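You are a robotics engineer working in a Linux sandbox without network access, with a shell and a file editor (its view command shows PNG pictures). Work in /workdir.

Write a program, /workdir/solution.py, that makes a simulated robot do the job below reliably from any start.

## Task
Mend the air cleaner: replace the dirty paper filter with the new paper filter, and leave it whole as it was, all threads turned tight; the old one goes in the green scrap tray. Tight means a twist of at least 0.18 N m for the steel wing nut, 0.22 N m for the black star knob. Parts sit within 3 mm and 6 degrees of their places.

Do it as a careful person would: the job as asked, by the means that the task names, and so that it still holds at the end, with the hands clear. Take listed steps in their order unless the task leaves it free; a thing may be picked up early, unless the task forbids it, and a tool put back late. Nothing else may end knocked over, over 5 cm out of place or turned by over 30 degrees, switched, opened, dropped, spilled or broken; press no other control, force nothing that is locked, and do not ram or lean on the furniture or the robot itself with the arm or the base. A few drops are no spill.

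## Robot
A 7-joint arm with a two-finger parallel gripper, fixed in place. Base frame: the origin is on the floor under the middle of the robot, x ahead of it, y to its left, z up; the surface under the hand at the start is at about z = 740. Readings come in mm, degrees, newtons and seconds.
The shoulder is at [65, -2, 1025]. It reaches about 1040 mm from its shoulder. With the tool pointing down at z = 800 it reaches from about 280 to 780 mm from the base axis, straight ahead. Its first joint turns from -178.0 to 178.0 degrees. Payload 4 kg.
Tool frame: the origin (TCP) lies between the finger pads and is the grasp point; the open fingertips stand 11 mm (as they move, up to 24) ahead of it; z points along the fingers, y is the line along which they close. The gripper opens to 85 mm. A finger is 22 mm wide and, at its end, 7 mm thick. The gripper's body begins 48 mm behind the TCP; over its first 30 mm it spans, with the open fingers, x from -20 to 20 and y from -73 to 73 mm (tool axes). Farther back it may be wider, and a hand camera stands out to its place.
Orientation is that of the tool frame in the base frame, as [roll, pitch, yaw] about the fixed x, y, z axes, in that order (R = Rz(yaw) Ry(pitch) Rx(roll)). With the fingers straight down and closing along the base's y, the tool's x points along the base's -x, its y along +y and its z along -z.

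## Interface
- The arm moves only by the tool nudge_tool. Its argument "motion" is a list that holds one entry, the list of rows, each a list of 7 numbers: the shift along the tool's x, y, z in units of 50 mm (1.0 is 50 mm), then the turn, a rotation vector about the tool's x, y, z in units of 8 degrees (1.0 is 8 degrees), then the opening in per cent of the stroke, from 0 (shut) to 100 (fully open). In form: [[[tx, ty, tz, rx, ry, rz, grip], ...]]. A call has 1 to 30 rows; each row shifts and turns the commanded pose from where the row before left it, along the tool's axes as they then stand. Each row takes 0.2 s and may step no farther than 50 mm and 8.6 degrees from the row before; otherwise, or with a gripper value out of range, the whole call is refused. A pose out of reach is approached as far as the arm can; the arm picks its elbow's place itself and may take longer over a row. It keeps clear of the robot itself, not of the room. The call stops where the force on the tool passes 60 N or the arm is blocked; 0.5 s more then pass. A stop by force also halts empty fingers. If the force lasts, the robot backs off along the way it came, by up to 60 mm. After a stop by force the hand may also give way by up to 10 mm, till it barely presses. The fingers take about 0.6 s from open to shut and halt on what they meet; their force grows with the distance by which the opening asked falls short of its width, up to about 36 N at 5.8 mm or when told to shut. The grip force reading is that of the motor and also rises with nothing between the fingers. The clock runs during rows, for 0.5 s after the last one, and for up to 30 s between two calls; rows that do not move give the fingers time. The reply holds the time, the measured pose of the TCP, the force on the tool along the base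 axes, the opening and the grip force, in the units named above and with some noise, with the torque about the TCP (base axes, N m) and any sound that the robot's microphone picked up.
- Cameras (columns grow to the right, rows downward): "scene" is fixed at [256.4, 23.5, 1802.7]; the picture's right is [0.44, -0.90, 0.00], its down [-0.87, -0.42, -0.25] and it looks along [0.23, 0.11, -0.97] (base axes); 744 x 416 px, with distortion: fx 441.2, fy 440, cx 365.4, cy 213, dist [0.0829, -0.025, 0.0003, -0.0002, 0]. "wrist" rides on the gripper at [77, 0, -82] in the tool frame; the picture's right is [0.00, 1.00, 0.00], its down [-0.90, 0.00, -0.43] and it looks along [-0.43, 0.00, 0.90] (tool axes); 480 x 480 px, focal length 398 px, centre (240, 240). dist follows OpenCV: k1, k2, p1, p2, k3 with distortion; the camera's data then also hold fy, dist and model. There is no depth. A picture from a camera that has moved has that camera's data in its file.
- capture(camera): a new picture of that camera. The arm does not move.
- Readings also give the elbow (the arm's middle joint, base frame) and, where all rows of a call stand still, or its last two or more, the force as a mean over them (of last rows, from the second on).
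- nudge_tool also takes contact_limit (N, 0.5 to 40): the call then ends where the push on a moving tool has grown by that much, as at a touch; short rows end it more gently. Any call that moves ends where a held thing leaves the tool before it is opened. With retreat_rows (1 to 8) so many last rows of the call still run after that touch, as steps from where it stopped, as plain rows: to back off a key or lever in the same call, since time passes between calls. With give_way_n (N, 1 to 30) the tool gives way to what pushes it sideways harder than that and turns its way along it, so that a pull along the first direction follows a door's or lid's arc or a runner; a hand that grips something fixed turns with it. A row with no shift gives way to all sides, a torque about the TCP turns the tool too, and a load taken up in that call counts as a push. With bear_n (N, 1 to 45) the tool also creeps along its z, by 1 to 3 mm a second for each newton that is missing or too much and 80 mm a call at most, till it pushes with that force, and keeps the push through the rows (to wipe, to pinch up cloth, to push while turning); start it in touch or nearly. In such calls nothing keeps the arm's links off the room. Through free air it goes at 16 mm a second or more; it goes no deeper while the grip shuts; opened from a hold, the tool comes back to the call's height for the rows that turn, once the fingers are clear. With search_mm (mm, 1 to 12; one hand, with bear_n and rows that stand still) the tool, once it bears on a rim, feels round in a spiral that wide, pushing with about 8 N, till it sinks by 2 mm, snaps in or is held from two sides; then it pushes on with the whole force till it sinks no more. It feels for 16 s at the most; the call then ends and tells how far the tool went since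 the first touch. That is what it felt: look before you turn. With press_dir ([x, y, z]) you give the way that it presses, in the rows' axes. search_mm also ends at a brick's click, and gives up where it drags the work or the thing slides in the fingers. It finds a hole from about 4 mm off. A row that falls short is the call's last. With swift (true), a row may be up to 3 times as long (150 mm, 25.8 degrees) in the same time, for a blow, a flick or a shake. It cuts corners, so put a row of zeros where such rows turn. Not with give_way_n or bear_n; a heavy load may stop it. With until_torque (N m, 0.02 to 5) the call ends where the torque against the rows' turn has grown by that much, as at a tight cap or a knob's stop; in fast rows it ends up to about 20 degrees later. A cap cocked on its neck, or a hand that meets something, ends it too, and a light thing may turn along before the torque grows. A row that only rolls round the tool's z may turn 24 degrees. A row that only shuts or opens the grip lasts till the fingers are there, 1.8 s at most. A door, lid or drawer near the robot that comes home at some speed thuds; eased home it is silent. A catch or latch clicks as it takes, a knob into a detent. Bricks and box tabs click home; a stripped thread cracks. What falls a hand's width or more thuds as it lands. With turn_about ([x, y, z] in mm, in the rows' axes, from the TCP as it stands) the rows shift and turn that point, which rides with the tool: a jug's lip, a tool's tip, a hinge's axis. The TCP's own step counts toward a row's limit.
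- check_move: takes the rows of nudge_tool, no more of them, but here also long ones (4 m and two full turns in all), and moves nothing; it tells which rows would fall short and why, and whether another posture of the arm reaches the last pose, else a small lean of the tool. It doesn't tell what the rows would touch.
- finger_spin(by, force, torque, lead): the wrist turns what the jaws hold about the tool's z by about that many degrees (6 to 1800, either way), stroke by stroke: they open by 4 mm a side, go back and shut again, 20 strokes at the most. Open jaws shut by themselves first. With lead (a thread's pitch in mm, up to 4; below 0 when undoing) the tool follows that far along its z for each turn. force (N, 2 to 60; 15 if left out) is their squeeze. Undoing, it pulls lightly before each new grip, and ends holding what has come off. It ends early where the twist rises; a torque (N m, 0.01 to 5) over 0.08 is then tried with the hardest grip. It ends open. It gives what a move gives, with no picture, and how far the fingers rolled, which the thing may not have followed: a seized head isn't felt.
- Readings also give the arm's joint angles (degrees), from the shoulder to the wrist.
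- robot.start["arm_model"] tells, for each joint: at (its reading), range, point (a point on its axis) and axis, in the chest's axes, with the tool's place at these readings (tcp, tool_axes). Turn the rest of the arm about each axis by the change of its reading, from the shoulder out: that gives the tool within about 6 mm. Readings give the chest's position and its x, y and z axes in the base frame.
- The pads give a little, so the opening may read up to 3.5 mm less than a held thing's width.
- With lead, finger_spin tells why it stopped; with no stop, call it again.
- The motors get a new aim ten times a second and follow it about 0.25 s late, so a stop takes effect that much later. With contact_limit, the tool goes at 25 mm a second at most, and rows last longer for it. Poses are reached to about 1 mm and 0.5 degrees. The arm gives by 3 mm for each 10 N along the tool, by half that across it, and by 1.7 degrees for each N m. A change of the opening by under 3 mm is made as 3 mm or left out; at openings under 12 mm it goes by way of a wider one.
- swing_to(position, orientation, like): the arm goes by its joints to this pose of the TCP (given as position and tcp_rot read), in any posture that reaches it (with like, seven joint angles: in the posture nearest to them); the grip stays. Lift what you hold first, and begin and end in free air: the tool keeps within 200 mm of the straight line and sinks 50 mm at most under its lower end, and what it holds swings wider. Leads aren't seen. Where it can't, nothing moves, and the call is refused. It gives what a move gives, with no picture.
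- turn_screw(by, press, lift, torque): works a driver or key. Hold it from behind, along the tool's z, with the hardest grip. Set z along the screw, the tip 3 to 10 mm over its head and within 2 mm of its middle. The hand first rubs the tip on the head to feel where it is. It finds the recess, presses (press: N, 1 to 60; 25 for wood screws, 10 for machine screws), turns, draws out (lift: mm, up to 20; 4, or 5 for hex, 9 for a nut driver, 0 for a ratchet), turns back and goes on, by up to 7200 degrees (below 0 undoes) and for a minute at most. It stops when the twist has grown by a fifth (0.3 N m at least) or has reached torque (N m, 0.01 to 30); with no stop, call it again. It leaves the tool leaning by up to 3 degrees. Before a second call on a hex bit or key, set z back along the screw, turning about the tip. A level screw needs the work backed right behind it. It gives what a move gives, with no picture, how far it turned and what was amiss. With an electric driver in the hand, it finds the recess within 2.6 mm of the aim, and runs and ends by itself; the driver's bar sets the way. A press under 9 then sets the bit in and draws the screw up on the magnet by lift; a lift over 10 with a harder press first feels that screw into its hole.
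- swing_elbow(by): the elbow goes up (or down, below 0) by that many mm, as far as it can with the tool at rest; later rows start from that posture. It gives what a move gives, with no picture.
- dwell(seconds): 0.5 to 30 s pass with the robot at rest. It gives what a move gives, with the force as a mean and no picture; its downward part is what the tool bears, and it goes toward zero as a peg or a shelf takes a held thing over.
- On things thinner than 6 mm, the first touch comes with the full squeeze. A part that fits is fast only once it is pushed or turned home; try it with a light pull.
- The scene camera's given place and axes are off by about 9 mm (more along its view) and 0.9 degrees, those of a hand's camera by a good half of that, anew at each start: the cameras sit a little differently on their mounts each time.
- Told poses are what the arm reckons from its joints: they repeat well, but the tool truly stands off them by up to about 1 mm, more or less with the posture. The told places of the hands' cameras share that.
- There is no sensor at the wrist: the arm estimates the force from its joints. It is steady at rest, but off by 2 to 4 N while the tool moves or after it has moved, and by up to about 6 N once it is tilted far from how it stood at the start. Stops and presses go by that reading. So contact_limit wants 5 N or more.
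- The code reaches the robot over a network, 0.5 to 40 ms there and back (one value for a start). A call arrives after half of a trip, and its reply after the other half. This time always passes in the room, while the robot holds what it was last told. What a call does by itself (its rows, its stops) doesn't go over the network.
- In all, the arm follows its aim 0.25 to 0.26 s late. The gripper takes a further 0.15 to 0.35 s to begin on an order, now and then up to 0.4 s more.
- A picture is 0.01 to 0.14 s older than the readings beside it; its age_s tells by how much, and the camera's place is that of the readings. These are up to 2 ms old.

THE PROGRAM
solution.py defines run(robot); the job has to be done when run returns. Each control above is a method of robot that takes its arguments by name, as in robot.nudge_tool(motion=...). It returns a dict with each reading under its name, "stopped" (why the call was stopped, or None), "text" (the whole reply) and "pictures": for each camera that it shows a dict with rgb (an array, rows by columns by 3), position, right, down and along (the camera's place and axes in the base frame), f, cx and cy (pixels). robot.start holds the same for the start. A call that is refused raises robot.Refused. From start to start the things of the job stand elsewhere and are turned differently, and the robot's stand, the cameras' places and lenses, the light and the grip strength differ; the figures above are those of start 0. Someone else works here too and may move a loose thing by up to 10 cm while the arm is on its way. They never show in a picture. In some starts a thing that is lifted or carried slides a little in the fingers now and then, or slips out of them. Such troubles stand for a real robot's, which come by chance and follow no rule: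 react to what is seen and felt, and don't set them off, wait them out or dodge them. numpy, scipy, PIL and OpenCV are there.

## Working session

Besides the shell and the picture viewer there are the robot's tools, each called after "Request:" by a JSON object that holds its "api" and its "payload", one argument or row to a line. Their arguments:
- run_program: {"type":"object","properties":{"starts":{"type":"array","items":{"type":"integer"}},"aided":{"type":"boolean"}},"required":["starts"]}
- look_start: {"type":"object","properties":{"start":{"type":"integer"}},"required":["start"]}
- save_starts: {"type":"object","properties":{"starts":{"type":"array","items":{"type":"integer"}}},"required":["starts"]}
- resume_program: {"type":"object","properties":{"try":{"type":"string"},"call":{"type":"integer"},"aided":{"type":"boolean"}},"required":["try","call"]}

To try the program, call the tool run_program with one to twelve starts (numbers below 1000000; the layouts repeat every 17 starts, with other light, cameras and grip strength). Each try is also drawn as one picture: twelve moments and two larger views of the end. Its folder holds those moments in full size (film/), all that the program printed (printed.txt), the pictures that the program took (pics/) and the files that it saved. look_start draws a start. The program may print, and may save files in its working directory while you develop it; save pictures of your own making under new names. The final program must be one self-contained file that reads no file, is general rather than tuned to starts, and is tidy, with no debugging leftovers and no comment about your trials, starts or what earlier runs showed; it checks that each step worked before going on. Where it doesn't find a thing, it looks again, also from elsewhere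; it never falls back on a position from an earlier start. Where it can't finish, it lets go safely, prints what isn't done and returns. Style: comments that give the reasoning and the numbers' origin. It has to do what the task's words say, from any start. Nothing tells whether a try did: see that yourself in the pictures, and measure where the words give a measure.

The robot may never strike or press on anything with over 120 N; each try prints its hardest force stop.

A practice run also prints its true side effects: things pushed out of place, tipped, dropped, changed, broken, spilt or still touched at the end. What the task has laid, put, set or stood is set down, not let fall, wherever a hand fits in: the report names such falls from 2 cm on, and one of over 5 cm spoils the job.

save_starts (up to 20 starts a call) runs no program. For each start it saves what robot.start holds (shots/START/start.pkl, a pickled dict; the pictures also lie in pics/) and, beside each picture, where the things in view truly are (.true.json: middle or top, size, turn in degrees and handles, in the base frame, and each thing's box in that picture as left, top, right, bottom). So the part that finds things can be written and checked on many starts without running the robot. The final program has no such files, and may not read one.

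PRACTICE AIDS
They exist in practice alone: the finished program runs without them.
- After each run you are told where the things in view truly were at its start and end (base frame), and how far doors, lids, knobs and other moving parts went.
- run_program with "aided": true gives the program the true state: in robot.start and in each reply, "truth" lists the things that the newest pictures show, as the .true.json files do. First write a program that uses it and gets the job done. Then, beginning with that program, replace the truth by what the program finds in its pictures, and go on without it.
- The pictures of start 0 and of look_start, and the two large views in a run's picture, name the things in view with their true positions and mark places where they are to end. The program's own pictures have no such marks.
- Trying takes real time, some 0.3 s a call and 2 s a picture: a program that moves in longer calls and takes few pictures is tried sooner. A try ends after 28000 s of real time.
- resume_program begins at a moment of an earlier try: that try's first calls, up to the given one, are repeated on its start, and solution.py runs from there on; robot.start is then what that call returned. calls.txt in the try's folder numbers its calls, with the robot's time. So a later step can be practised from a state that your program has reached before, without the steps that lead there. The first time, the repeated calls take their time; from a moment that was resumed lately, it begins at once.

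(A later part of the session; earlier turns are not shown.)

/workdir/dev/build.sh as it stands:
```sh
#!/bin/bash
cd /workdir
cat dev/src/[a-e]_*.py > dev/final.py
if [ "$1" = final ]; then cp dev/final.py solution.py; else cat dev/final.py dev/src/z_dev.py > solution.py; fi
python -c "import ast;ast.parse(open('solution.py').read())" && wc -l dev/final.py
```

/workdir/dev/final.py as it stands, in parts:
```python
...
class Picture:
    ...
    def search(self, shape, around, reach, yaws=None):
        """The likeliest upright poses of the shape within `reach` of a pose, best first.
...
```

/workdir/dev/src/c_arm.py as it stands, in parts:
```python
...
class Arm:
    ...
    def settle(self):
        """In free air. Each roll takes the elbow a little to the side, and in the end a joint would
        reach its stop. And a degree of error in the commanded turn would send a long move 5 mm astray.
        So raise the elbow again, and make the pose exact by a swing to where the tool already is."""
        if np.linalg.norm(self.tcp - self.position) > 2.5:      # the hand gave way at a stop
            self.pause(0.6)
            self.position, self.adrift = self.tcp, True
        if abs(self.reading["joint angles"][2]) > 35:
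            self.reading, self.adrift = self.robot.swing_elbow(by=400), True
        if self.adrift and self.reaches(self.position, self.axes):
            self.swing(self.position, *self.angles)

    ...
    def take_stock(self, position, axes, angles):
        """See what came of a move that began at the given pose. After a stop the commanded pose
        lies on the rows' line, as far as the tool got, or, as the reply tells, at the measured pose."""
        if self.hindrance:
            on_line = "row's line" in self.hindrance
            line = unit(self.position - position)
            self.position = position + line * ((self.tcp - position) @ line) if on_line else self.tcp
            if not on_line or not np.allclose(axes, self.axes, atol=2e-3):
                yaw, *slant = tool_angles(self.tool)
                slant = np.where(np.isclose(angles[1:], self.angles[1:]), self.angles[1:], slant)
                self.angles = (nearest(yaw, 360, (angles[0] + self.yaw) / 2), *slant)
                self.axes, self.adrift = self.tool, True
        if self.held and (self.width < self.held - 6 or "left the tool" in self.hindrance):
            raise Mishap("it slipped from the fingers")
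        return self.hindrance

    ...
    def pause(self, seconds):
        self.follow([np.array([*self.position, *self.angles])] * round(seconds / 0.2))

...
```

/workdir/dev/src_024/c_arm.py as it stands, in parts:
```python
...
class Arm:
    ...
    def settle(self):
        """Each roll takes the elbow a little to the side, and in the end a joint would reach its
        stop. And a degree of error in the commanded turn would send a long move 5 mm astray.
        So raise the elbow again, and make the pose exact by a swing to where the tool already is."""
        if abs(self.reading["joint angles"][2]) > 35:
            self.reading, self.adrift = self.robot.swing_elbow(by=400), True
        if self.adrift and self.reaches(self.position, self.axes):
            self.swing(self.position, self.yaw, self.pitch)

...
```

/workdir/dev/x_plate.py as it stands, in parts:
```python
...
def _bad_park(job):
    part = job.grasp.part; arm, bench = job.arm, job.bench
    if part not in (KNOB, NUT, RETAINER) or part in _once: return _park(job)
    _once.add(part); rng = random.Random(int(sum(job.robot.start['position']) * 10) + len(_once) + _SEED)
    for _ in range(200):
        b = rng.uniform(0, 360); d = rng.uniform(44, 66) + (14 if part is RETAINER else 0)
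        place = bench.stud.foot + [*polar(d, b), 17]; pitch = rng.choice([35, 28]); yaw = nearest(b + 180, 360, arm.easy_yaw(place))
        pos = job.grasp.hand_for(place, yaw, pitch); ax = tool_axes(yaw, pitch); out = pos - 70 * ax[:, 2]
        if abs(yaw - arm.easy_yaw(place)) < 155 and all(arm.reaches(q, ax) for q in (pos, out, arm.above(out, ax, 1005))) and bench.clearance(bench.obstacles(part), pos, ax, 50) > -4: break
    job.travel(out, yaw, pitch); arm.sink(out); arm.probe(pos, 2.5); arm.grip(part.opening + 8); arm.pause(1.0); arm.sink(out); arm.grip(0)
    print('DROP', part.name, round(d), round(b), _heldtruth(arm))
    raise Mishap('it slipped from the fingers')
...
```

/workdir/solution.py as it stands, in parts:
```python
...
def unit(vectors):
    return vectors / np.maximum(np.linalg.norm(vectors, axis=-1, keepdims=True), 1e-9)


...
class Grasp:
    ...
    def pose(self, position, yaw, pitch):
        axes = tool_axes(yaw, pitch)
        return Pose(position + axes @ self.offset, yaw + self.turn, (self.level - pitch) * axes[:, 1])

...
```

Request:
{"api": "run_program", "payload": {
  "starts": [16,1,3,5,8,12],
  "aided": true
}}

```text
start 16: the program ran to its end; ended at 1189 s after 546 calls; force stops 0; side effects: none; picture: runs/032_start16/film.png
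truly, at the start (base frame, mm): new paper filter middle [535.0, 309.0, 768.0], turned 57.0 degrees; red filter cover middle [650.0, 110.0, 842.0], turned -90.0 degrees; black star knob middle [650.0, 110.0, 904.0], turned -90.0 degrees; scrap top [687.0, -207.0, 744.0], turned -110.0 degrees
truly, at the end (base frame, mm): new paper filter middle [535.0, 309.0, 768.0], turned 57.0 degrees; yellow foam sleeve middle [650.0, 110.0, 820.0], turned -90.0 degrees; grey filter retainer middle [495.0, -61.0, 746.0], turned -90.0 degrees; red filter cover middle [462.0, 170.0, 792.0], turned -78.0 degrees; steel wing nut middle [598.0, -40.0, 748.0], turned -18.0 degrees; black star knob middle [520.0, 39.0, 754.0], turned -143.0 degrees; dirty paper filter middle [650.0, 110.0, 818.0], turned -90.0 degrees; scrap top [687.0, -207.0, 744.0], turned -110.0 degrees
1, 0.9, 0.1] Tz -0.13 w 84.2 0.1 j7 -7  n2 
        > locate retainer t=1185
          #114 find RETAINER [494.8, -61.3, 739.5] yaw 245.7 dtool [3.95, 0.57, -1.84] dyaw -0.0 S 0.91 T [495.0, -61.0] z740.0 y-90.0 t0
> remove retainer t=1185
. [498.5, -61.5, 961.1] y-188.0 p25 e [0.4, -0.3, 1.0] -0.0 F [0.5, 0.3, -0.9] Tz -0.03 w 84.2 0.1 j7 -5  n7 
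. [572.4, 121.8, 1139.9] y-166.7 p-25 e [0.1, 0.2, 0.4] -0.0 F [-1.4, -0.3, 0.9] Tz 0.06 w 84.2 0.0 j7 -5  n7 
The air cleaner is mended.
                                                                                                                                                                                                                                                                                                                                                                                                                                                                                                                                                                                                                                                                                                                                                                                                                                                                                                                                                                                                                                                                                                                                                                                                                                                                                                                                                                                                                                                                                                                                                                                                                                                                                                                                                                                                                                                                                                                                                                                                                                                                                
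END 1189.4

start 1: the program ran to its end; ended at 1749 s after 731 calls; force stops 0; side effects: none; picture: runs/032_start1/film.png
truly, at the start (base frame, mm): new paper filter middle [771.0, 94.0, 768.0], turned -157.0 degrees; red filter cover middle [650.0, 110.0, 842.0], turned -90.0 degrees; black star knob middle [650.0, 110.0, 904.0], turned -90.0 degrees; scrap top [606.0, -51.0, 744.0], turned -91.0 degrees
truly, at the end (base frame, mm): new paper filter middle [771.0, 94.0, 768.0], turned -157.0 degrees; yellow foam sleeve middle [650.0, 110.0, 820.0], turned -90.0 degrees; grey filter retainer middle [438.0, 8.0, 746.0], turned -109.0 degrees; red filter cover middle [540.0, 269.0, 792.0], turned -72.0 degrees; steel wing nut middle [471.0, 137.0, 748.0], turned 122.0 degrees; black star knob middle [522.0, 65.0, 750.0], turned 15.0 degrees; dirty paper filter middle [650.0, 110.0, 818.0], turned -90.0 degrees; scrap top [606.0, -59.0, 744.0], turned -93.0 degrees; green scrap tray middle [606.0, -59.0, 757.0], turned -93.0 degrees
 F [1.6, 0.9, 0.3] Tz 0.07 w 84.8 0.0 j7 -17  n2 
        > locate retainer t=1745
          #182 find RETAINER [438.7, 7.4, 739.5] yaw 267.1 dtool [-1.44, -6.85, 0.4] dyaw 0.0 S 0.94 T [438.0, 8.0] z740.0 y-109.0 t0
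> remove retainer t=1745
. [443.0, 0.2, 960.6] y-180.0 p15 e [-0.4, 0.2, 0.5] -0.0 F [0.4, 0.3, -0.1] Tz 0.06 w 84.8 0.0 j7 -11  n7 
. [572.2, 121.9, 1139.5] y-166.6 p-25 e [-0.1, 0.2, -0.0] 0.1 F [0.8, -0.2, 0.0] Tz -0.2 w 84.8 0.1 j7 -9  n7 
The air cleaner is mended.
                                                                                                                                                                                                                                                                                                                                                                                                                                                                                                                                                                                                                                                                                                                                                                                                                                                                                                                                                                                                                                                                                                                                                                                                                                                                                                                                                                                                                                                                                                                                                                                                                                                                                                                                                                                                                                                                                                                                                                                                                                                                                
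END 1748.6

start 3: the program ran to its end; ended at 1149 s after 511 calls; force stops 0; side effects: none; picture: runs/032_start3/film.png
truly, at the start (base frame, mm): new paper filter middle [540.0, 297.0, 768.0], turned -77.0 degrees; red filter cover middle [550.0, 160.0, 842.0], turned -90.0 degrees; black star knob middle [550.0, 160.0, 904.0], turned -90.0 degrees; scrap top [521.0, -166.0, 744.0], turned -63.0 degrees; yellow fuse middle [519.0, -357.0, 762.0], turned -90.0 degrees; green scrap tray middle [521.0, -166.0, 757.0], turned -63.0 degrees; yellow fuse middle [519.0, -399.0, 762.0], turned -90.0 degrees; blue fuse middle [581.0, -357.0, 762.0], turned -90.0 degrees; blue fuse middle [519.0, -441.0, 762.0], turned -90.0 degrees; green fuse middle [581.0, -399.0, 762.0], turned -90.0 degrees; red fuse middle [519.0, -483.0, 762.0], turned -90.0 degrees; orange fuse middle [581.0, -441.0, 762.0], turned -90.0 degrees; brown relay middle [647.0, -360.0, 765.0], turned -90.0 degrees
truly, at the end (base frame, mm): new paper filter middle [540.0, 297.0, 768.0], turned -77.0 degrees; yellow foam sleeve middle [550.0, 160.0, 820.0], turned -90.0 degrees; grey filter retainer middle [390.0, 90.0, 746.0], turned -15.0 degrees; red filter cover middle [371.0, 240.0, 792.0], turned -70.0 degrees; steel wing nut middle [480.0, 30.0, 748.0], turned 10.0 degrees; black star knob middle [586.0, 9.0, 755.0], turned 32.0 degrees; dirty paper filter middle [550.0, 160.0, 818.0], turned -90.0 degrees; scrap top [521.0, -166.0, 744.0], turned -63.0 degrees; air cleaner leaflet middle [827.0, 129.0, 873.0], turned -74.0 degrees
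1, -2.1, -0.2] Tz -0.07 w 84.7 0.1 j7 -5  n3 
        > locate retainer t=1145
          #101 find RETAINER [389.4, 90.3, 739.8] yaw 308.3 dtool [-0.77, -0.2, -0.02] dyaw -0.0 S 1.00 T [390.0, 90.0] z740.0 y-15.0 t0
> remove retainer t=1145
. [389.3, 90.1, 961.0] y-164.7 p-2 e [-0.4, 0.2, 0.6] 0.0 F [1.1, -1.4, 0.3] Tz -0.06 w 84.7 0.0 j7 -1  n7 
. [572.6, 121.7, 1139.3] y-166.6 p-25 e [0.4, 0.0, -0.5] -0.1 F [-0.7, -1.9, -0.8] Tz 0.2 w 84.7 0.0 j7 -1  n7 
The air cleaner is mended.
                                                                                                                                                                                                                                                                                                                                                                                                                                                                                                                                                                                                                                                                                                                                                                                                                                                                                                                                                                                                                                                                                                                                                                                                                                                                                                                                                                                                                                                                                                                                                                                                                                                                                                                                                                                                                                                                                                                                                                                        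                                                                                        
END 1149.3

start 5: the program ran to its end; ended at 3036 s after 1137 calls; force stops 0; side effects: none; picture: runs/032_start5/film.png
truly, at the start (base frame, mm): new paper filter middle [660.0, 111.0, 768.0], turned -125.0 degrees; red filter cover middle [550.0, 60.0, 842.0], turned -90.0 degrees; black star knob middle [550.0, 60.0, 904.0], turned -90.0 degrees; scrap top [610.0, -195.0, 744.0], turned -97.0 degrees
truly, at the end (base frame, mm): new paper filter middle [660.0, 111.0, 768.0], turned -125.0 degrees; yellow foam sleeve middle [550.0, 60.0, 820.0], turned -90.0 degrees; grey filter retainer middle [550.0, 60.0, 853.0], turned -90.0 degrees; red filter cover middle [500.0, 250.0, 792.0], turned -67.0 degrees; steel wing nut middle [501.0, 52.0, 748.0], turned 82.0 degrees; dirty paper filter middle [550.0, 60.0, 818.0], turned -90.0 degrees; scrap top [610.0, -195.0, 744.0], turned -97.0 degrees; green scrap tray middle [610.0, -195.0, 757.0], turned -97.0 degrees; air cleaner leaflet middle [885.0, 115.0, 873.0], turned -102.0 degrees
 tool changed by as much as was aske
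  . [488.2, 39.9, 929.4] y-315.0 p25 e [0.4, 0.5, -1.0] 0.2 F [-2.0, -1.0, -2.8] Tz -0.31 w 48.0 0.1 j7 -96  n30 co=6.0 
  . [487.6, 39.3, 1003.9] y-315.0 p25 e [-0.3, -0.2, -1.4] 0.2 F [-1.0, 0.3, -1.6] Tz -0.31 w 48.0 0.0 j7 -108  n19 co=6.0 
  . [487.7, 39.2, 1003.9] y-315.0 p25 e [-0.2, -0.3, -1.4] 0.2 F [-1.0, 0.4, -1.6] Tz -0.31 w 84.8 0.0 j7 -108  n1 
Stopped: it went wrong too often. Not done: take off the wing nut; take off the retainer.
                                                                                                                                                                                                                                                                                                                                                                                                                                                                                                                                                                                                                                                                                                                                                                                                                                                                                                                                                                                                                                                                                                                                                                                                                                                                                                                                                                                                                                                                                                                                                                                                                                                                                                                                                                                                                                                                                                                                                                                                                             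                                                   
END 3036.4

start 8: the program ran to its end; ended at 1400 s after 612 calls; force stops 0; side effects: none; picture: runs/032_start8/film.png
truly, at the start (base frame, mm): new paper filter middle [419.0, 166.0, 768.0], turned 119.0 degrees; red filter cover middle [550.0, 110.0, 842.0], turned -90.0 degrees; black star knob middle [550.0, 110.0, 904.0], turned -90.0 degrees; scrap top [476.0, -75.0, 744.0], turned -57.0 degrees
truly, at the end (base frame, mm): new paper filter middle [419.0, 166.0, 768.0], turned 119.0 degrees; yellow foam sleeve middle [550.0, 110.0, 820.0], turned -90.0 degrees; grey filter retainer middle [520.0, 360.0, 746.0], turned -76.0 degrees; red filter cover middle [370.0, 310.0, 792.0], turned -58.0 degrees; steel wing nut middle [641.0, -13.0, 748.0], turned -145.0 degrees; black star knob middle [500.0, 250.0, 750.0], turned -72.0 degrees; dirty paper filter middle [550.0, 110.0, 818.0], turned -90.0 degrees; scrap top [476.0, -75.0, 744.0], turned -57.0 degrees; air cleaner leaflet middle [854.0, 84.0, 873.0], turned -71.0 degrees; green scrap tray middle [476.0, -75.0, 757.0], turned -57.0 degrees
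e [-0.3, -0.3, 0.1] -0.3 F [-0.9, 1.4, -2.3] Tz 0.05 w 84.8 0.1 j7 3  n2 
      > locate retainer t=1395
        #147 find RETAINER [520.0, 359.4, 739.5] yaw 308.0 dtool [0.01, 0.77, -0.0] dyaw 0.0 S 0.97 T [520.0, 360.0] z740.0 y-76.0 t0
. [521.7, 361.2, 959.6] y-142.0 p8 e [0.0, -0.1, -0.5] -0.2 F [-1.4, 0.4, -1.6] Tz 0.02 w 84.8 0.1 j7 2  n7 
. [571.6, 120.6, 1139.4] y-166.7 p-25 e [-0.6, -1.0, -0.1] 0.1 F [-1.8, 0.4, -2.3] Tz -0.15 w 84.8 0.1 j7 4  n8 
The air cleaner is mended.
                                                                                                                                                                                                                                                                                                                                                                                                                                                                                                                                                                                                                                                                                                                                                                                                                                                                                                                                                                                                                                                                                                                                                                                                                                                                                                                                                                                                                                                                                                                                                                                                                                                                                                                                                                                                                                                                                                                                                                                        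                                                                                        
END 1399.5

start 12: the program ran to its end; ended at 1190 s after 535 calls; force stops 0; side effects: none; picture: runs/032_start12/film.png
truly, at the start (base frame, mm): new paper filter middle [516.0, 384.0, 768.0], turned -41.0 degrees; red filter cover middle [550.0, 210.0, 842.0], turned -90.0 degrees; black star knob middle [550.0, 210.0, 904.0], turned -90.0 degrees
truly, at the end (base frame, mm): new paper filter middle [516.0, 384.0, 768.0], turned -41.0 degrees; yellow foam sleeve middle [550.0, 210.0, 820.0], turned -90.0 degrees; grey filter retainer middle [390.0, 361.0, 746.0], turned -67.0 degrees; red filter cover middle [390.0, 101.0, 792.0], turned -96.0 degrees; steel wing nut middle [600.0, 71.0, 748.0], turned -166.0 degrees; black star knob middle [411.0, 251.0, 755.0], turned -144.0 degrees; dirty paper filter middle [550.0, 210.0, 818.0], turned -90.0 degrees; scrap top [482.0, -91.0, 744.0], turned -115.0 degrees; air cleaner leaflet middle [807.0, 103.0, 873.0], turned -98.0 degrees
 [2.0, 0.9, -2.6] Tz 0.0 w 84.7 0.0 j7 4  n3 
        > locate retainer t=1186
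          #114 find RETAINER [390.7, 361.0, 739.8] yaw 297.0 dtool [0.54, -0.34, -0.01] dyaw 0.0 S 1.00 T [390.0, 361.0] z740.0 y-67.0 t0
> remove retainer t=1186
. [391.1, 360.9, 960.9] y-132.5 p1 e [0.3, 0.0, 0.5] 0.0 F [-0.1, 1.9, -1.3] Tz -0.04 w 84.7 0.1 j7 2  n7 
. [572.3, 121.6, 1139.9] y-166.6 p-25 e [0.1, -0.0, 0.1] -0.2 F [-2.9, 2.2, -0.9] Tz -0.05 w 84.7 0.2 j7 4  n9 
The air cleaner is mended.
                                                                                                                                                                                                                                                                                                                                                                                                                                                                                                                                                                                                                                                                                                                                                                                                                                                                                                                                                                                                                                                                                                                                                                                                                                                                                                                                                                                                                                                                                                                                                                                                                                                                                                                                                                                                                                                                                                                                                                                                                                                                       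         
END 1189.9
```

```bash
cd /workdir; for s in 16 3 12 1 8 5; do echo "== $s"; awk '/DROP/{p=1} p' runs/032_start$s/printed.txt | grep "DROP\|went wrong\|> fetch_out\|> right\|triangulate.*S 0\.[6-9]\|find KNOB\|Stopped" | cut -c1-170 | sed 's/^ *//' | sed 's/triangulate \(\w*\) at \[[^]]*\] -> \[[^]]*\]/tri \1/' | head -34; done
```

```text
== 16
DROP star knob 62 250 H[18.1, -16.3, 95.2] t50 y152.0
To take off the star knob went wrong: it slipped from the fingers.
#32 tri KNOB mid [639.2, 36.0, 754.2] lean 50 way -70 S 0.85 17s T [640.0, 36.0] z731.0 y152.0 t50
> fetch_out star knob  t=335
#37 find KNOB [518.0, 40.9, 739.5] yaw 128.0 dtool [-2.23, 0.15, 1.03] dyaw 42.6 S 0.48 T [520.0, 39.0] z731.0 y-143.0 t50
#37 find KNOB [518.0, 40.9, 739.5] yaw 128.0 dtool [-2.23, 0.15, 1.03] dyaw 42.6 S 0.48 T [520.0, 39.0] z731.0 y-143.0 t50
#38 find KNOB [521.8, 38.1, 739.5] yaw 88.2 dtool [1.19, 2.09, 0.56] dyaw 2.8 S 0.48 T [520.0, 39.0] z731.0 y-143.0 t50
#39 find KNOB [521.4, 37.7, 739.5] yaw 96.1 dtool [0.19, 2.59, 0.1] dyaw 10.8 S 0.54 T [520.0, 39.0] z731.0 y-143.0 t50
#40 find KNOB [520.1, 38.9, 739.5] yaw 135.4 dtool [-0.0, 1.11, 0.0] dyaw 50.0 S 0.56 T [520.0, 39.0] z731.0 y-143.0 t50
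DROP wing nut 55 221 H[24.4, 10.9, 96.8] t97 y111.0
To take off the wing nut went wrong: it slipped from the fingers.
#77 tri NUT mid [591.0, 70.6, 748.5] lean 98 way -157 S 0.87 37s T [591.0, 71.0] z733.0 y111.0 t97
> fetch_out wing nut  t=812
To take off the wing nut went wrong: the wing nut was not found where it stood.
#87 tri NUT mid [597.2, -21.2, 748.6] lean 97 way -171 S 0.83 59s T [597.0, -21.0] z733.0 y97.0 t97
> right wing nut  t=922
DROP retainer 65 116 H[13.2, -8.7, 110.5] t19 y23.0
To take off the retainer went wrong: it slipped from the fingers.
#109 tri RETAINER mid [613.4, 164.9, 755.6] lean 18 way 156 S 0.88 5s T [613.0, 165.0] z736.0 y23.0 t19
> fetch_out retainer  t=1125
== 3
DROP star knob 45 296 H[57.3, 26.1, 71.1] t180 y-154.0
To take off the star knob went wrong: it slipped from the fingers.
#23 tri KNOB mid [569.7, 58.4, 750.9] lean 179 way 96 S 0.86 9s T [570.0, 58.0] z740.0 y-154.0 t180
> right star knob  t=263
#28 find KNOB [583.7, 12.8, 739.8] yaw 154.3 dtool [1.87, 8.87, -1.3] dyaw 22.4 S 0.38 T [586.0, 9.0] z733.0 y32.0 t90
#28 find KNOB [569.1, 109.2, 739.8] yaw 177.8 dtool [-71.45, -29.97, 49.84] dyaw 45.9 S 0.45 T [586.0, 9.0] z733.0 y32.0 t90
#29 find KNOB [589.0, 14.9, 739.8] yaw 146.2 dtool [-1.13, 4.54, -0.51] dyaw 14.3 S 0.48 T [586.0, 9.0] z733.0 y32.0 t90
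#30 find KNOB [582.7, 11.2, 739.8] yaw 157.8 dtool [-8.36, 6.06, -3.89] dyaw 25.9 S 0.59 T [586.0, 9.0] z733.0 y32.0 t90
DROP wing nut 46 230 H[19.2, 34.0, 101.2] t0 y-114.0
To take off the wing nut went wrong: it slipped from the fingers.
#87 tri NUT mid [486.1, 139.0, 748.0] lean 4 way 58 S 0.83 45s T [487.0, 139.0] z740.0 y-114.0 t0
> fetch_out wing nut  t=945
DROP retainer 72 107 H[20.1, 9.6, 110.4] t11 y28.0
To take off the retainer went wrong: it slipped from the fingers.
#96 tri RETAINER mid [537.3, 238.6, 751.7] lean 12 way 66 S 0.94 7s T [537.0, 238.0] z738.0 y28.0 t11
> right retainer  t=1095
== 12
DROP star knob 47 244 H[7.8, -17.4, 95.7] t90 y44.0
To take off the star knob went wrong: it slipped from the fingers.
#44 tri KNOB mid [545.1, 156.6, 760.2] lean 89 way -46 S 0.81 9s T [544.0, 158.0] z738.0 y44.0 t90
> fetch_out star knob  t=383
#49 find KNOB [417.3, 249.8, 739.8] yaw 148.7 dtool [5.42, 4.35, -2.51] dyaw 24.4 S 0.42 T [411.0, 251.0] z733.0 y-144.0 t90
#49 find KNOB [417.3, 249.8, 739.8] yaw 148.7 dtool [5.42, 4.35, -2.51] dyaw 24.4 S 0.42 T [411.0, 251.0] z733.0 y-144.0 t90
#50 find KNOB [409.7, 258.9, 739.8] yaw 131.2 dtool [5.15, -6.97, 2.4] dyaw 7.0 S 0.54 T [411.0, 251.0] z733.0 y-144.0 t90
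#51 find KNOB [407.5, 255.9, 739.8] yaw 142.7 dtool [2.82, -5.68, 1.3] dyaw 18.5 S 0.56 T [411.0, 251.0] z733.0 y-144.0 t90
DROP wing nut 63 158 H[-1.4, -0.7, 111.5] t0 y67.0
To take off the wing nut went wrong: it slipped from the fingers.
#100 tri NUT mid [502.6, 228.0, 747.7] lean 3 way -134 S 0.85 22s T [502.0, 228.0] z740.0 y67.0 t0
> fetch_out wing nut  t=969
DROP retainer 79 116 H[14.5, -4.3, 112.3] t13 y-4.0
To take off the retainer went wrong: it slipped from the fingers.
#109 tri RETAINER mid [511.5, 280.3, 752.8] lean 14 way 111 S 0.97 9s T [511.0, 280.0] z738.0 y-4.0 t13
> right retainer  t=1128
== 1
DROP star knob 48 129 H[6.7, -2.9, 100.2] t0 y8.0
To take off the star knob went wrong: it slipped from the fingers.
#52 tri KNOB mid [617.9, 144.5, 754.4] lean 5 way 154 S 0.78 11s T [618.0, 145.0] z745.0 y8.0 t0
> fetch_out star knob  t=438
To take off the star knob went wrong: something was in the hand's way.
#57 tri KNOB mid [522.6, 64.4, 750.2] lean 1 way 180 S 0.88 7s T [522.0, 65.0] z740.0 y15.0 t0
DROP wing nut 44 265 H[6.5, -2.2, 101.4] t0 y170.0
To take off the wing nut went wrong: it slipped from the fingers.
#113 tri NUT mid [649.7, 64.7, 752.9] lean 3 way -79 S 0.77 24s T [649.0, 66.0] z745.0 y170.0 t0
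> fetch_out wing nut  t=1128
To take off the wing nut went wrong: it slipped from the fingers.
#143 tri NUT mid [650.9, 62.9, 752.8] lean 4 way -78 S 0.81 21s T [650.0, 63.0] z745.0 y161.0 t0
> fetch_out wing nut  t=1410
DROP retainer 66 248 H[18.3, -9.3, 109.5] t14 y147.0
To take off the retainer went wrong: it slipped from the fingers.
#177 tri RETAINER mid [632.4, 41.1, 745.1] lean 174 way 141 S 0.77 4s T [632.0, 41.0] z738.0 y147.0 t14
> fetch_out retainer  t=1692
== 8
DROP star knob 52 159 H[17.7, -2.7, 100.0] t0 y45.0
To take off the star knob went wrong: it slipped from the fingers.
#64 tri KNOB mid [490.4, 130.2, 751.0] lean 1 way -154 S 0.80 7s T [491.0, 130.0] z740.0 y45.0 t0
> fetch_out star knob  t=492
#69 find KNOB [499.9, 250.2, 739.5] yaw 347.0 dtool [-0.4, -0.61, 0.19] dyaw 61.9 S 0.79 T [500.0, 250.0] z740.0 y-72.0 t0
DROP wing nut 54 124 H[-1.1, -0.5, 103.2] t22 y36.0
To take off the wing nut went wrong: it slipped from the fingers.
#130 tri NUT mid [522.9, 148.2, 755.4] lean 20 way -77 S 0.71 25s T [523.0, 148.0] z742.0 y36.0 t22
> fetch_out wing nut  t=1187
DROP retainer 79 92 H[13.4, -3.8, 113.2] t6 y-26.0
To take off the retainer went wrong: it slipped from the fingers.
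#139 tri RETAINER mid [543.3, 189.6, 749.4] lean 7 way 81 S 0.91 5s T [543.0, 190.0] z739.0 y-26.0 t6
== 5
DROP wing nut 58 142 H[26.5, -23.3, 96.1] t130 y-62.0
To take off the wing nut went wrong: it slipped from the fingers.
#90 tri NUT mid [476.0, 89.5, 747.4] lean 131 way -153 S 0.83 50s T [476.0, 89.0] z735.0 y-62.0 t130
> right wing nut  t=918
To take off the wing nut went wrong: it slipped from the fingers.
#105 tri NUT mid [779.3, -485.7, 756.7] lean 81 way -111 S 0.60 32s 
#116 tri NUT mid [501.3, 53.3, 748.4] lean 2 way -167 S 0.78 27s T [501.0, 52.0] z740.0 y82.0 t0
> fetch_out wing nut  t=1181
To take off the wing nut went wrong: the wing nut could not be gripped where it lies.
#131 tri NUT mid [780.6, -485.8, 759.8] lean 80 way -110 S 0.62 20s 
#138 tri NUT mid [501.6, 53.3, 748.5] lean 2 way 158 S 0.75 20s T [501.0, 52.0] z740.0 y82.0 t0
> fetch_out wing nut  t=1394
To take off the wing nut went wrong: the wing nut could not be gripped where it lies.
#149 tri NUT mid [782.3, -486.8, 756.8] lean 83 way -110 S 0.63 20s 
#156 tri NUT mid [771.9, 15.3, 748.0] lean 108 way 168 S 0.67 20s 
#160 tri NUT mid [501.6, 53.4, 748.2] lean 6 way 84 S 0.76 21s T [501.0, 52.0] z740.0 y82.0 t0
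> fetch_out wing nut  t=1594
To take off the wing nut went wrong: the wing nut could not be gripped where it lies.
#175 tri NUT mid [781.7, -486.7, 758.2] lean 80 way -109 S 0.63 19s 
#182 tri NUT mid [501.5, 53.4, 749.0] lean 4 way -129 S 0.76 20s T [501.0, 52.0] z740.0 y82.0 t0
> fetch_out wing nut  t=1803
To take off the wing nut went wrong: the wing nut could not be gripped where it lies.
#193 tri NUT mid [779.3, -486.4, 755.3] lean 79 way -110 S 0.60 22s 
#200 tri NUT mid [501.3, 53.2, 749.0] lean 3 way -162 S 0.74 22s T [501.0, 52.0] z740.0 y82.0 t0
> fetch_out wing nut  t=1967
To take off the wing nut went wrong: the wing nut could not be gripped where it lies.
#222 tri NUT mid [501.7, 53.3, 748.2] lean 3 way 97 S 0.76 22s T [501.0, 52.0] z740.0 y82.0 t0
> fetch_out wing nut  t=2180
To take off the wing nut went wrong: the wing nut could not be gripped where it lies.
#237 tri NUT mid [784.9, -526.2, 745.8] lean 109 way 179 S 0.67 21s 
#244 tri NUT mid [501.8, 53.2, 747.7] lean 4 way 93 S 0.81 23s T [501.0, 52.0] z740.0 y82.0 t0
> fetch_out wing nut  t=2392
To take off the wing nut went wrong: it slipped from the fingers.
#255 tri NUT mid [784.9, -527.2, 745.9] lean 111 way 180 S 0.62 22s 
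```

```bash
cd /workdir; grep -n -A16 "> fetch_out wing nut" runs/032_start5/printed.txt | cut -c1-190 | sed -n 1,52p; echo; grep -A22 "> right wing nut" runs/032_start5/printed.txt | cut -c1-190 | head -24; echo;  grep -A22 "> fetch_out star knob" runs/032_start1/printed.txt | cut -c1-190 | head -24
```

```text
671:  > fetch_out wing nut  t=1181
672-    . [480.4, 91.2, 960.8] y-302.7 p0 e [0.6, -0.1, -0.1] 0.0 F [0.2, 1.0, -0.6] Tz -0.17 w 51.2 0.0 j7 -120  n1 
673-    . [485.9, 37.7, 961.1] y-315.0 p15 e [0.4, 0.2, 0.2] -0.1 F [-0.1, 1.4, 0.6] Tz -0.32 w 51.2 0.1 j7 -110  n3 
674-    . [485.8, 37.8, 834.7] y-315.0 p15 e [0.3, 0.3, 0.1] -0.0 F [-1.3, 0.1, 1.9] Tz -0.3 w 51.2 0.1 j7 -90  n26 co=6.0 
675-    . [489.9, 41.5, 814.8] y-315.0 p15 e [0.6, 0.2, 0.1] -0.2 F [-0.7, 0.3, 1.1] Tz -0.15 w 51.2 0.0 j7 -86  n29 co=6.0 STOP in row 11: the force on the tool changed by as much as was as
676-    . [489.4, 41.4, 814.6] y-315.0 p15 e [0.1, 0.1, 0.0] -0.2 F [-0.6, -0.3, 1.6] Tz -0.15 w 51.2 0.2 j7 -86  n20 co=6.0 STOP in row 2: the force on the tool changed by as much as was as
677-    . [490.3, 41.9, 814.8] y-315.0 p15 e [1.0, 0.6, 0.2] -0.2 F [-0.3, -0.4, 1.4] Tz -0.18 w 0.0 26.5 j7 -86  n1 
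678-    . [489.0, 41.7, 813.9] y-315.0 p15 e [-0.3, 0.4, -0.7] -0.2 F [-2.6, 0.0, 0.4] Tz -0.24 w 47.6 0.1 j7 -86  n1 
679-To take off the wing nut went wrong: the wing nut could not be gripped where it lies.
680-> recover wing nut t=1217
681-  > unload t=1217
682-    . [489.1, 41.7, 813.9] y-315.0 p15 e [-0.2, 0.4, -0.7] -0.2 F [-2.5, 0.1, 0.5] Tz -0.24 w 47.6 0.1 j7 -86  n1 
683-    . [489.1, 41.7, 813.9] y-315.0 p15 e [-0.2, 0.4, -0.7] -0.2 F [-2.6, 0.1, 0.5] Tz -0.24 w 47.6 0.0 j7 -86  n1 
684-    . [489.5, 41.7, 933.6] y-315.0 p15 e [0.2, 0.4, -0.1] -0.1 F [-1.1, 0.2, -1.3] Tz -0.25 w 47.6 0.0 j7 -107  n30 co=6.0 
685-    . [490.1, 41.7, 1004.8] y-315.0 p15 e [0.7, 0.3, -0.5] -0.1 F [-0.6, 0.1, -1.1] Tz -0.25 w 47.6 0.2 j7 -116  n18 co=6.0 
686-    . [490.2, 41.6, 1004.8] y-315.0 p15 e [0.8, 0.2, -0.5] -0.2 F [-0.7, 0.2, -1.2] Tz -0.25 w 84.8 0.1 j7 -116  n1 
687-  > hunt wing nut  t=1230
--
728:  > fetch_out wing nut  t=1394
729-    . [489.2, 41.8, 961.1] y-309.4 p0 e [0.1, 0.1, 0.2] 0.1 F [0.3, 0.7, 0.6] Tz -0.25 w 50.8 0.0 j7 -126  n1 
730-    . [475.8, 28.1, 961.7] y-315.0 p25 e [0.4, 0.8, 0.8] -0.0 F [0.2, 0.1, -0.2] Tz -0.19 w 50.8 0.0 j7 -98  n4 
731-    . [475.9, 27.5, 831.1] y-315.0 p25 e [0.5, 0.2, 0.1] -0.1 F [-0.5, 0.2, 0.7] Tz -0.27 w 50.8 0.1 j7 -63  n26 co=6.0 
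732-    . [489.3, 39.3, 793.8] y-315.0 p25 e [1.5, -0.4, 0.4] 0.0 F [-1.2, 0.0, 1.5] Tz -0.25 w 50.8 0.1 j7 -51  n28 co=6.0 STOP in row 19: the force on the tool changed by as much as was as
733-    . [488.1, 40.0, 793.4] y-315.0 p25 e [0.3, 0.3, 0.2] -0.1 F [0.0, 0.1, -0.8] Tz -0.2 w 50.8 0.1 j7 -49  n12 co=6.0 STOP in row 3: the force on the tool changed by as much as was aske
734-    . [487.8, 40.5, 793.2] y-315.0 p25 e [-0.0, 0.8, -0.0] -0.1 F [-0.1, -0.1, 0.1] Tz -0.16 w 0.0 27.0 j7 -51  n1 
735-    . [487.8, 40.5, 793.2] y-315.0 p25 e [-0.0, 0.8, -0.0] -0.1 F [-1.1, -0.5, 0.1] Tz -0.15 w 47.6 0.1 j7 -51  n1 
736-To take off the wing nut went wrong: the wing nut could not be gripped where it lies.
737-> recover wing nut t=1431
738-  > unload t=1431
739-    . [487.9, 40.4, 793.2] y-315.0 p25 e [0.1, 0.7, -0.0] -0.1 F [-1.2, -0.5, 0.1] Tz -0.15 w 47.6 0.1 j7 -51  n1 
740-    . [487.9, 40.4, 793.2] y-315.0 p25 e [0.1, 0.7, -0.0] -0.1 F [-1.2, -0.6, 0.1] Tz -0.14 w 47.6 0.1 j7 -51  n1 
741-    . [487.4, 39.8, 812.1] y-315.0 p25 e [-0.4, 0.1, -0.0] -0.2 F [-2.4, 0.4, 3.9] Tz -0.18 w 47.6 0.3 j7 -59  n30 co=6.0 STOP in row 6: the force on the tool changed by as much as was a
742-    . [488.4, 39.9, 929.1] y-315.0 p25 e [0.6, 0.2, -1.3] -0.2 F [-0.5, -0.5, 0.2] Tz -0.22 w 47.6 0.1 j7 -94  n30 co=6.0 
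743-    . [488.1, 40.5, 1004.4] y-315.0 p25 e [0.3, 0.8, -0.9] -0.2 F [-0.4, -0.1, -1.4] Tz -0.22 w 47.6 0.1 j7 -107  n19 co=6.0 
744-    . [488.2, 40.5, 1004.4] y-315.0 p25 e [0.4, 0.8, -0.9] -0.2 F [-0.4, 0.0, -1.3] Tz -0.22 w 84.8 0.1 j7 -107  n1 
--
784:  > fetch_out wing nut  t=1594
785-    . [488.6, 40.9, 961.1] y-309.6 p0 e [0.8, 0.4, 0.2] -0.2 F [-0.5, 0.4, 1.2] Tz -0.27 w 50.8 0.2 j7 -131  n1 
786-    . [468.2, 84.4, 961.1] y-76.1 p31 e [-0.3, 0.7, 0.2] 0.0 F [1.4, 0.3, 0.9] Tz -0.2 w 50.8 0.0 j7 43  n30 
787-    . [466.0, 90.1, 960.8] y-45.0 p35 e [0.0, 0.6, -0.1] 0.1 F [1.5, 0.6, 0.8] Tz -0.16 w 50.8 0.1 j7 56  n4 
788-    . [465.8, 90.3, 823.5] y-45.0 p35 e [-0.1, 0.8, -0.2] -0.1 F [0.8, 0.4, 1.4] Tz -0.21 w 50.8 0.0 j7 28  n28 co=6.0 
789-    . [484.1, 72.5, 787.0] y-45.0 p35 e [0.2, 1.0, -0.4] 0.0 F [0.4, 1.4, 0.8] Tz -0.13 w 50.8 0.4 j7 24  n29 co=6.0 STOP in row 21: the force on the tool changed by as much as was ask
790-    . [484.9, 72.8, 786.7] y-45.0 p35 e [0.8, 1.5, -0.3] 0.2 F [0.3, 1.9, 1.7] Tz -0.09 w 50.8 0.4 j7 24  n11 co=6.0 STOP in row 3: the force on the tool changed by as much as was aske
791-    . [484.1, 70.9, 787.0] y-45.0 p35 e [-0.0, -0.4, -0.0] 0.0 F [-0.2, -0.9, 1.7] Tz -0.39 w 0.0 26.9 j7 23  n1 
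792-    . [483.1, 73.8, 786.4] y-45.0 p35 e [-1.0, 2.5, -0.6] 0.1 F [-3.6, 2.1, 0.3] Tz -0.22 w 48.8 0.1 j7 24  n1 
793-To take off the wing nut went wrong: the wing nut could not be gripped where it lies.
794-> recover wing nut t=1639
795-  > unload t=1639
796-    . [483.1, 73.8, 786.4] y-45.0 p35 e [-1.0, 2.5, -0.6] 0.2 F [-3.6, 2.0, 0.2] Tz -0.22 w 48.8 0.1 j7 24  n1 
797-    . [483.1, 73.8, 786.4] y-45.0 p35 e [-1.0, 2.5, -0.6] 0.2 F [-3.7, 2.0, 0.2] Tz -0.22 w 48.8 0.0 j7 24  n1 
798-    . [483.5, 72.8, 792.7] y-45.0 p35 e [-0.6, 1.5, 0.0] 0.2 F [-2.1, 1.3, -1.2] Tz -0.1 w 48.0 0.1 j7 26  n30 co=6.0 STOP in row 4: the force on the tool changed by as much as was aske
799-    . [482.9, 72.8, 794.1] y-45.0 p35 e [-1.2, 1.5, 0.0] 0.2 F [-1.6, 2.0, -1.1] Tz -0.2 w 48.0 0.0 j7 26  n30 co=6.0 STOP in row 3: the force on the tool changed by as much as was aske

  > right wing nut  t=918
    . [469.7, 99.9, 961.3] y-301.3 p0 e [-0.3, -0.1, 0.4] -0.0 F [0.3, -0.9, 0.0] Tz -0.08 w 50.4 0.3 j7 -119  n1 
    swung [13.4, 20.2, -0.1, 98.3, 0.0, 61.5, -134.8] 945.4 [-0.3, -0.4, -0.3] None
    . [479.5, 91.1, 1005.2] y-153.0 p-5 e [-0.7, -0.5, -0.1] 0.2 F [0.3, -0.9, -0.1] Tz -0.13 w 50.4 0.0 j7 6  n19 
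    . [480.0, 91.6, 858.2] y-153.0 p-5 e [-0.2, 0.0, -0.4] 0.0 F [0.6, -0.9, 2.0] Tz -0.18 w 50.4 0.0 j7 -2  n30 co=6.0 
    . [480.5, 91.3, 804.3] y-153.0 p-5 e [0.3, -0.3, -0.5] -0.0 F [1.0, -0.6, 1.4] Tz -0.18 w 50.4 0.1 j7 -5  n11 co=6.0 
    . [479.7, 91.2, 781.4] y-153.0 p-5 e [-0.5, -0.4, 0.0] 0.0 F [0.1, 0.7, 1.0] Tz -0.16 w 50.4 0.1 j7 -6  n15 co=6.0 STOP in row 12: the force on the tool changed by as much as was ask
    . [480.6, 92.4, 772.1] y-153.0 p-5 e [0.4, 0.8, 0.0] -0.0 F [0.4, 0.5, 2.1] Tz -0.07 w 50.4 0.1 j7 -8  n6 co=6.0 STOP in row 6: the force on the tool changed by as much as was aske
    . [480.5, 92.2, 772.0] y-153.0 p-5 e [0.3, 0.6, -0.0] 0.0 F [1.3, -0.4, 2.2] Tz -0.09 w 50.4 0.0 j7 -8  n2 co=6.0 STOP in row 2: the force on the tool changed by as much as was aske
    . [483.3, 91.9, 776.9] y-153.0 p-5 e [3.1, 0.3, 4.9] 0.1 F [0.9, 0.3, 8.8] Tz -0.15 w 13.6 33.6 j7 -7  n1 
    > park t=967
      . [479.8, 91.3, 883.8] y-152.9 p-5 e [0.0, 0.0, 0.0] 0.0 F [0.9, 0.2, 0.5] Tz -0.21 w 0.0 25.2 j7 0 H[-10.6, 44.6, 135.4] t0 y82.0 n8 STOP in row 5: the held thing left the tool; the c
To take off the wing nut went wrong: it slipped from the fingers.
> recover wing nut t=969
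  > unload t=969
    . [479.8, 91.3, 883.9] y-152.9 p-5 e [0.0, 0.0, 0.1] 0.0 F [0.9, 0.1, 0.4] Tz -0.21 w 0.0 24.9 j7 0 H[-10.4, 44.6, 135.5] t0 y82.0 n1 
    . [479.8, 91.3, 883.8] y-152.9 p-5 e [0.0, 0.0, 0.0] 0.0 F [0.9, 0.2, 0.5] Tz -0.21 w 85.2 0.2 j7 0 H[-10.4, 44.6, 135.4] t0 y82.0 n1 
    . [480.0, 91.2, 1001.9] y-152.9 p-5 e [0.2, -0.1, 0.6] 0.0 F [0.3, 0.1, -0.8] Tz -0.09 w 85.2 0.1 j7 6  n30 co=6.0 
    . [479.9, 91.2, 1005.6] y-152.9 p-5 e [0.1, -0.1, 0.3] 0.0 F [0.1, -0.4, -1.4] Tz -0.07 w 85.2 0.0 j7 7  n1 co=6.0 
    . [479.8, 91.1, 1005.4] y-152.9 p-5 e [-0.0, -0.2, 0.1] 0.0 F [0.2, -0.4, -1.4] Tz -0.07 w 85.2 0.1 j7 7  n1 
  > hunt wing nut  t=979
    swung [9.5, 15.4, -2.3, 96.5, -0.6, 63.3, 15.8] 981.3 [-0.1, -0.2, 0.3] None
    . [431.4, 81.6, 1140.7] y-167.5 p-25 e [-0.4, -0.6, 0.4] -0.1 F [1.0, 0.2, 0.2] Tz -0.2 w 85.2 0.2 j7 1  n4 

  > fetch_out star knob  t=438
    . [594.8, 178.6, 959.6] y-296.5 p0 e [0.2, -0.2, -0.9] 0.1 F [0.2, 1.3, 1.0] Tz 0.04 w 48.0 0.1 j7 -133  n1 
    . [583.1, 180.2, 959.6] y-60.7 p33 e [0.1, 0.1, -0.6] 0.2 F [0.6, -0.2, 0.4] Tz 0.16 w 48.0 0.0 j7 59  n30 
    . [582.6, 180.3, 960.7] y-45.0 p35 e [0.4, 0.1, 0.6] -0.0 F [-0.1, -0.4, -0.7] Tz 0.18 w 48.0 0.1 j7 64  n2 
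    . [581.8, 180.3, 828.2] y-45.0 p35 e [-0.4, 0.1, -0.5] -0.1 F [0.0, -0.3, 2.5] Tz 0.13 w 48.0 0.1 j7 49  n27 co=6.0 
    . [610.7, 152.1, 771.1] y-45.0 p35 e [0.1, 0.3, -0.3] -0.1 F [0.0, 0.5, 0.7] Tz 0.21 w 48.0 0.8 j7 46  n28 co=6.0 
    . [613.4, 155.4, 772.4] y-45.0 p35 e [2.8, 3.6, 1.0] 0.0 F [5.2, 4.1, -0.1] Tz 0.26 w 30.0 39.2 j7 46  n1 
    . [613.3, 154.9, 773.8] y-45.0 p35 e [2.7, 3.1, -0.0] -0.1 F [-0.4, 1.3, 2.0] Tz 0.15 w 30.0 39.9 j7 46 H[-1.7, -0.3, 19.3] t3 y13.0 n4 co=6.0 STOP in row 3: the force on the tool change
    . [584.4, 182.7, 828.9] y-45.0 p35 e [2.3, 2.5, 0.1] -0.1 F [1.9, -0.4, -0.8] Tz -0.06 w 29.6 39.8 j7 48 H[-1.5, 0.5, 20.4] t0 y15.0 n28 co=6.0 
    . [584.3, 182.6, 828.7] y-45.0 p35 e [2.2, 2.4, -0.1] -0.1 F [1.9, -0.4, -0.9] Tz -0.09 w 29.6 39.5 j7 48 H[-1.6, 0.6, 20.3] t0 y15.0 n1 co=6.0 
To take off the star knob went wrong: something was in the hand's way.
> recover star knob t=476
  > unload t=476
    . [584.3, 182.6, 828.6] y-45.0 p35 e [2.2, 2.4, -0.2] -0.1 F [2.0, -0.5, -0.9] Tz -0.07 w 29.6 39.7 j7 48 H[-1.7, 0.6, 20.2] t0 y15.0 n1 
    . [583.7, 182.1, 888.5] y-45.0 p35 e [1.6, 1.9, 0.4] -0.1 F [0.9, 0.1, -0.7] Tz -0.05 w 29.6 40.1 j7 56 H[-1.8, 0.0, 20.2] t0 y15.0 n30 co=6.0 
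    . [583.2, 182.2, 947.0] y-45.0 p35 e [1.1, 2.0, -0.3] -0.0 F [-0.4, 0.1, -0.4] Tz 0.06 w 29.6 39.4 j7 62 H[-1.9, 0.3, 20.8] t0 y15.0 n30 co=6.0 
    . [582.9, 181.6, 966.6] y-45.0 p35 e [0.8, 1.4, -0.5] -0.1 F [-0.5, -0.2, -1.0] Tz 0.04 w 29.6 39.5 j7 64 H[-1.3, 0.2, 20.0] t0 y15.0 n10 co=6.0 
    . [510.7, 71.5, 965.1] y-45.0 p35 e [0.7, 1.5, -2.0] -0.1 F [1.8, 0.8, -0.4] Tz -0.1 w 29.6 40.0 j7 63 H[-1.1, 0.4, 20.4] t2 y15.0 n27 co=6.0 
    . [511.5, 71.7, 904.7] y-45.0 p35 e [1.5, 1.7, -2.5] -0.0 F [1.7, 1.8, 1.7] Tz 0.06 w 29.6 39.8 j7 51 H[-1.6, 0.4, 20.2] t2 y15.0 n30 co=6.0 
    . [511.8, 73.0, 845.4] y-45.0 p35 e [1.8, 3.0, -2.0] -0.1 F [-0.2, -1.0, 1.4] Tz 0.17 w 29.6 39.6 j7 39 H[-1.2, -0.0, 20.8] t2 y15.0 n30 co=6.0 
    . [511.8, 73.0, 785.8] y-45.0 p35 e [1.8, 3.0, -1.6] -0.1 F [0.9, 1.0, 0.6] Tz 0.12 w 29.6 39.6 j7 28 H[-1.5, 0.0, 20.3] t2 y15.0 n30 co=6.0 
    . [512.9, 73.4, 766.2] y-45.0 p35 e [2.9, 3.4, 0.7] -0.1 F [-0.6, -0.3, 5.8] Tz 0.27 w 29.6 39.9 j7 24 H[-0.8, 0.4, 20.4] t2 y15.0 n11 co=6.0 
    . [512.9, 73.4, 766.2] y-45.0 p35 e [2.9, 3.4, 0.7] -0.1 F [-0.7, -0.4, 6.0] Tz 0.29 w 29.6 39.4 j7 24 H[-0.8, 0.4, 20.4] t2 y15.0 n1 co=6.0 
```

```bash
cd /workdir; cat > dev/t_off.py <<'E'
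import re,glob,numpy as np
v=[];w=[]
for f in glob.glob('runs/027_start*/printed.txt')+glob.glob('runs/03[01]_start*/printed.txt'):
    L=[l for l in open(f) if l.lstrip().startswith('. [')]
    for i,l in enumerate(L):
        if 'changed by as much' in l:
            e=np.array(eval(re.search(r' e (\[[^\]]*\])',l)[1])); nx=[np.array(eval(re.search(r' e (\[[^\]]*\])',x)[1]))[:2] for x in L[i+1:i+4]]
            v.append(np.linalg.norm(e))
            if v[-1]>1.8: w.append((round(v[-1],1),round(float(np.linalg.norm(np.mean(nx,0))),1),f[5:-12]))
print(len(v),np.percentile(v,[50,90,99]),np.histogram(v,[0,1,1.5,2,2.5,3,20])[0]); print([x[:2] for x in sorted(w)][:70])
E
python dev/t_off.py
```

```text
655 [0.5        1.30384048 3.2193382 ] [550  58  24  14   2   7]
[(np.float64(1.8), 1.1), (np.float64(1.9), 1.1), (np.float64(1.9), 1.2), (np.float64(1.9), 1.3), (np.float64(1.9), 1.4), (np.float64(1.9), 1.6), (np.float64(2.0), 0.3), (np.float64(2.0), 0.6), (np.float64(2.0), 0.9), (np.float64(2.0), 1.0), (np.float64(2.0), 1.5), (np.float64(2.0), 1.7), (np.float64(2.1), 0.3), (np.float64(2.1), 0.6), (np.float64(2.1), 1.1), (np.float64(2.2), 0.6), (np.float64(2.2), 1.9), (np.float64(2.3), 0.4), (np.float64(2.3), 1.6), (np.float64(2.4), 1.1), (np.float64(2.5), 3.4), (np.float64(2.9), 2.9), (np.float64(3.6), 3.4), (np.float64(3.6), 3.6), (np.float64(3.7), 2.4), (np.float64(7.6), 6.9), (np.float64(7.6), 7.5), (np.float64(7.7), 6.1), (np.float64(7.7), 7.6)]
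```

```bash
cd /workdir; python - <<'E'
p='dev/src/c_arm.py'; s=open(p).read()
def rep(old,new):
    global s
    assert s.count(old)==1,old; s=s.replace(old,new)
rep('''        if np.linalg.norm(self.tcp - self.position) > 2.5:      # the hand gave way at a stop
            self.pause(0.6)
            self.position, self.adrift = self.tcp, True
''','')
rep('''        """In free air. Each roll takes the elbow a little to the side, and in the end a joint would
        reach its stop. And a degree of error in the commanded turn would send a long move 5 mm astray.
''','''        """Each roll takes the elbow a little to the side, and in the end a joint would reach its
        stop. And a degree of error in the commanded turn would send a long move 5 mm astray.
''')
rep('''        lies on the rows' line, as far as the tool got, or, as the reply tells, at the measured pose."""
        if self.hindrance:
            on_line = "row's line" in self.hindrance
            line = unit(self.position - position)
            self.position = position + line * ((self.tcp - position) @ line) if on_line else self.tcp
''','''        lies on the rows' line, as far as the tool got, or, as the reply tells, at the measured pose.
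        A tool that is farther off the line than it ever lags has given way, and stays there."""
        if self.hindrance:
            line = unit(self.position - position)
            got_to = position + line * ((self.tcp - position) @ line)
            on_line = "row's line" in self.hindrance and np.linalg.norm(got_to - self.tcp) < 2.5
            self.position = got_to if on_line else self.tcp
''')
open(p,'w').write(s)
E
dev/build.sh; grep -v "^_init\|^def _short\|^Job.__init__" dev/x_plate.py | sed 's/(KNOB, NUT, RETAINER)/(KNOB, NUT)/' >> solution.py; python -c "import ast;ast.parse(open('solution.py').read())"
```

```text
1720 dev/final.py
```

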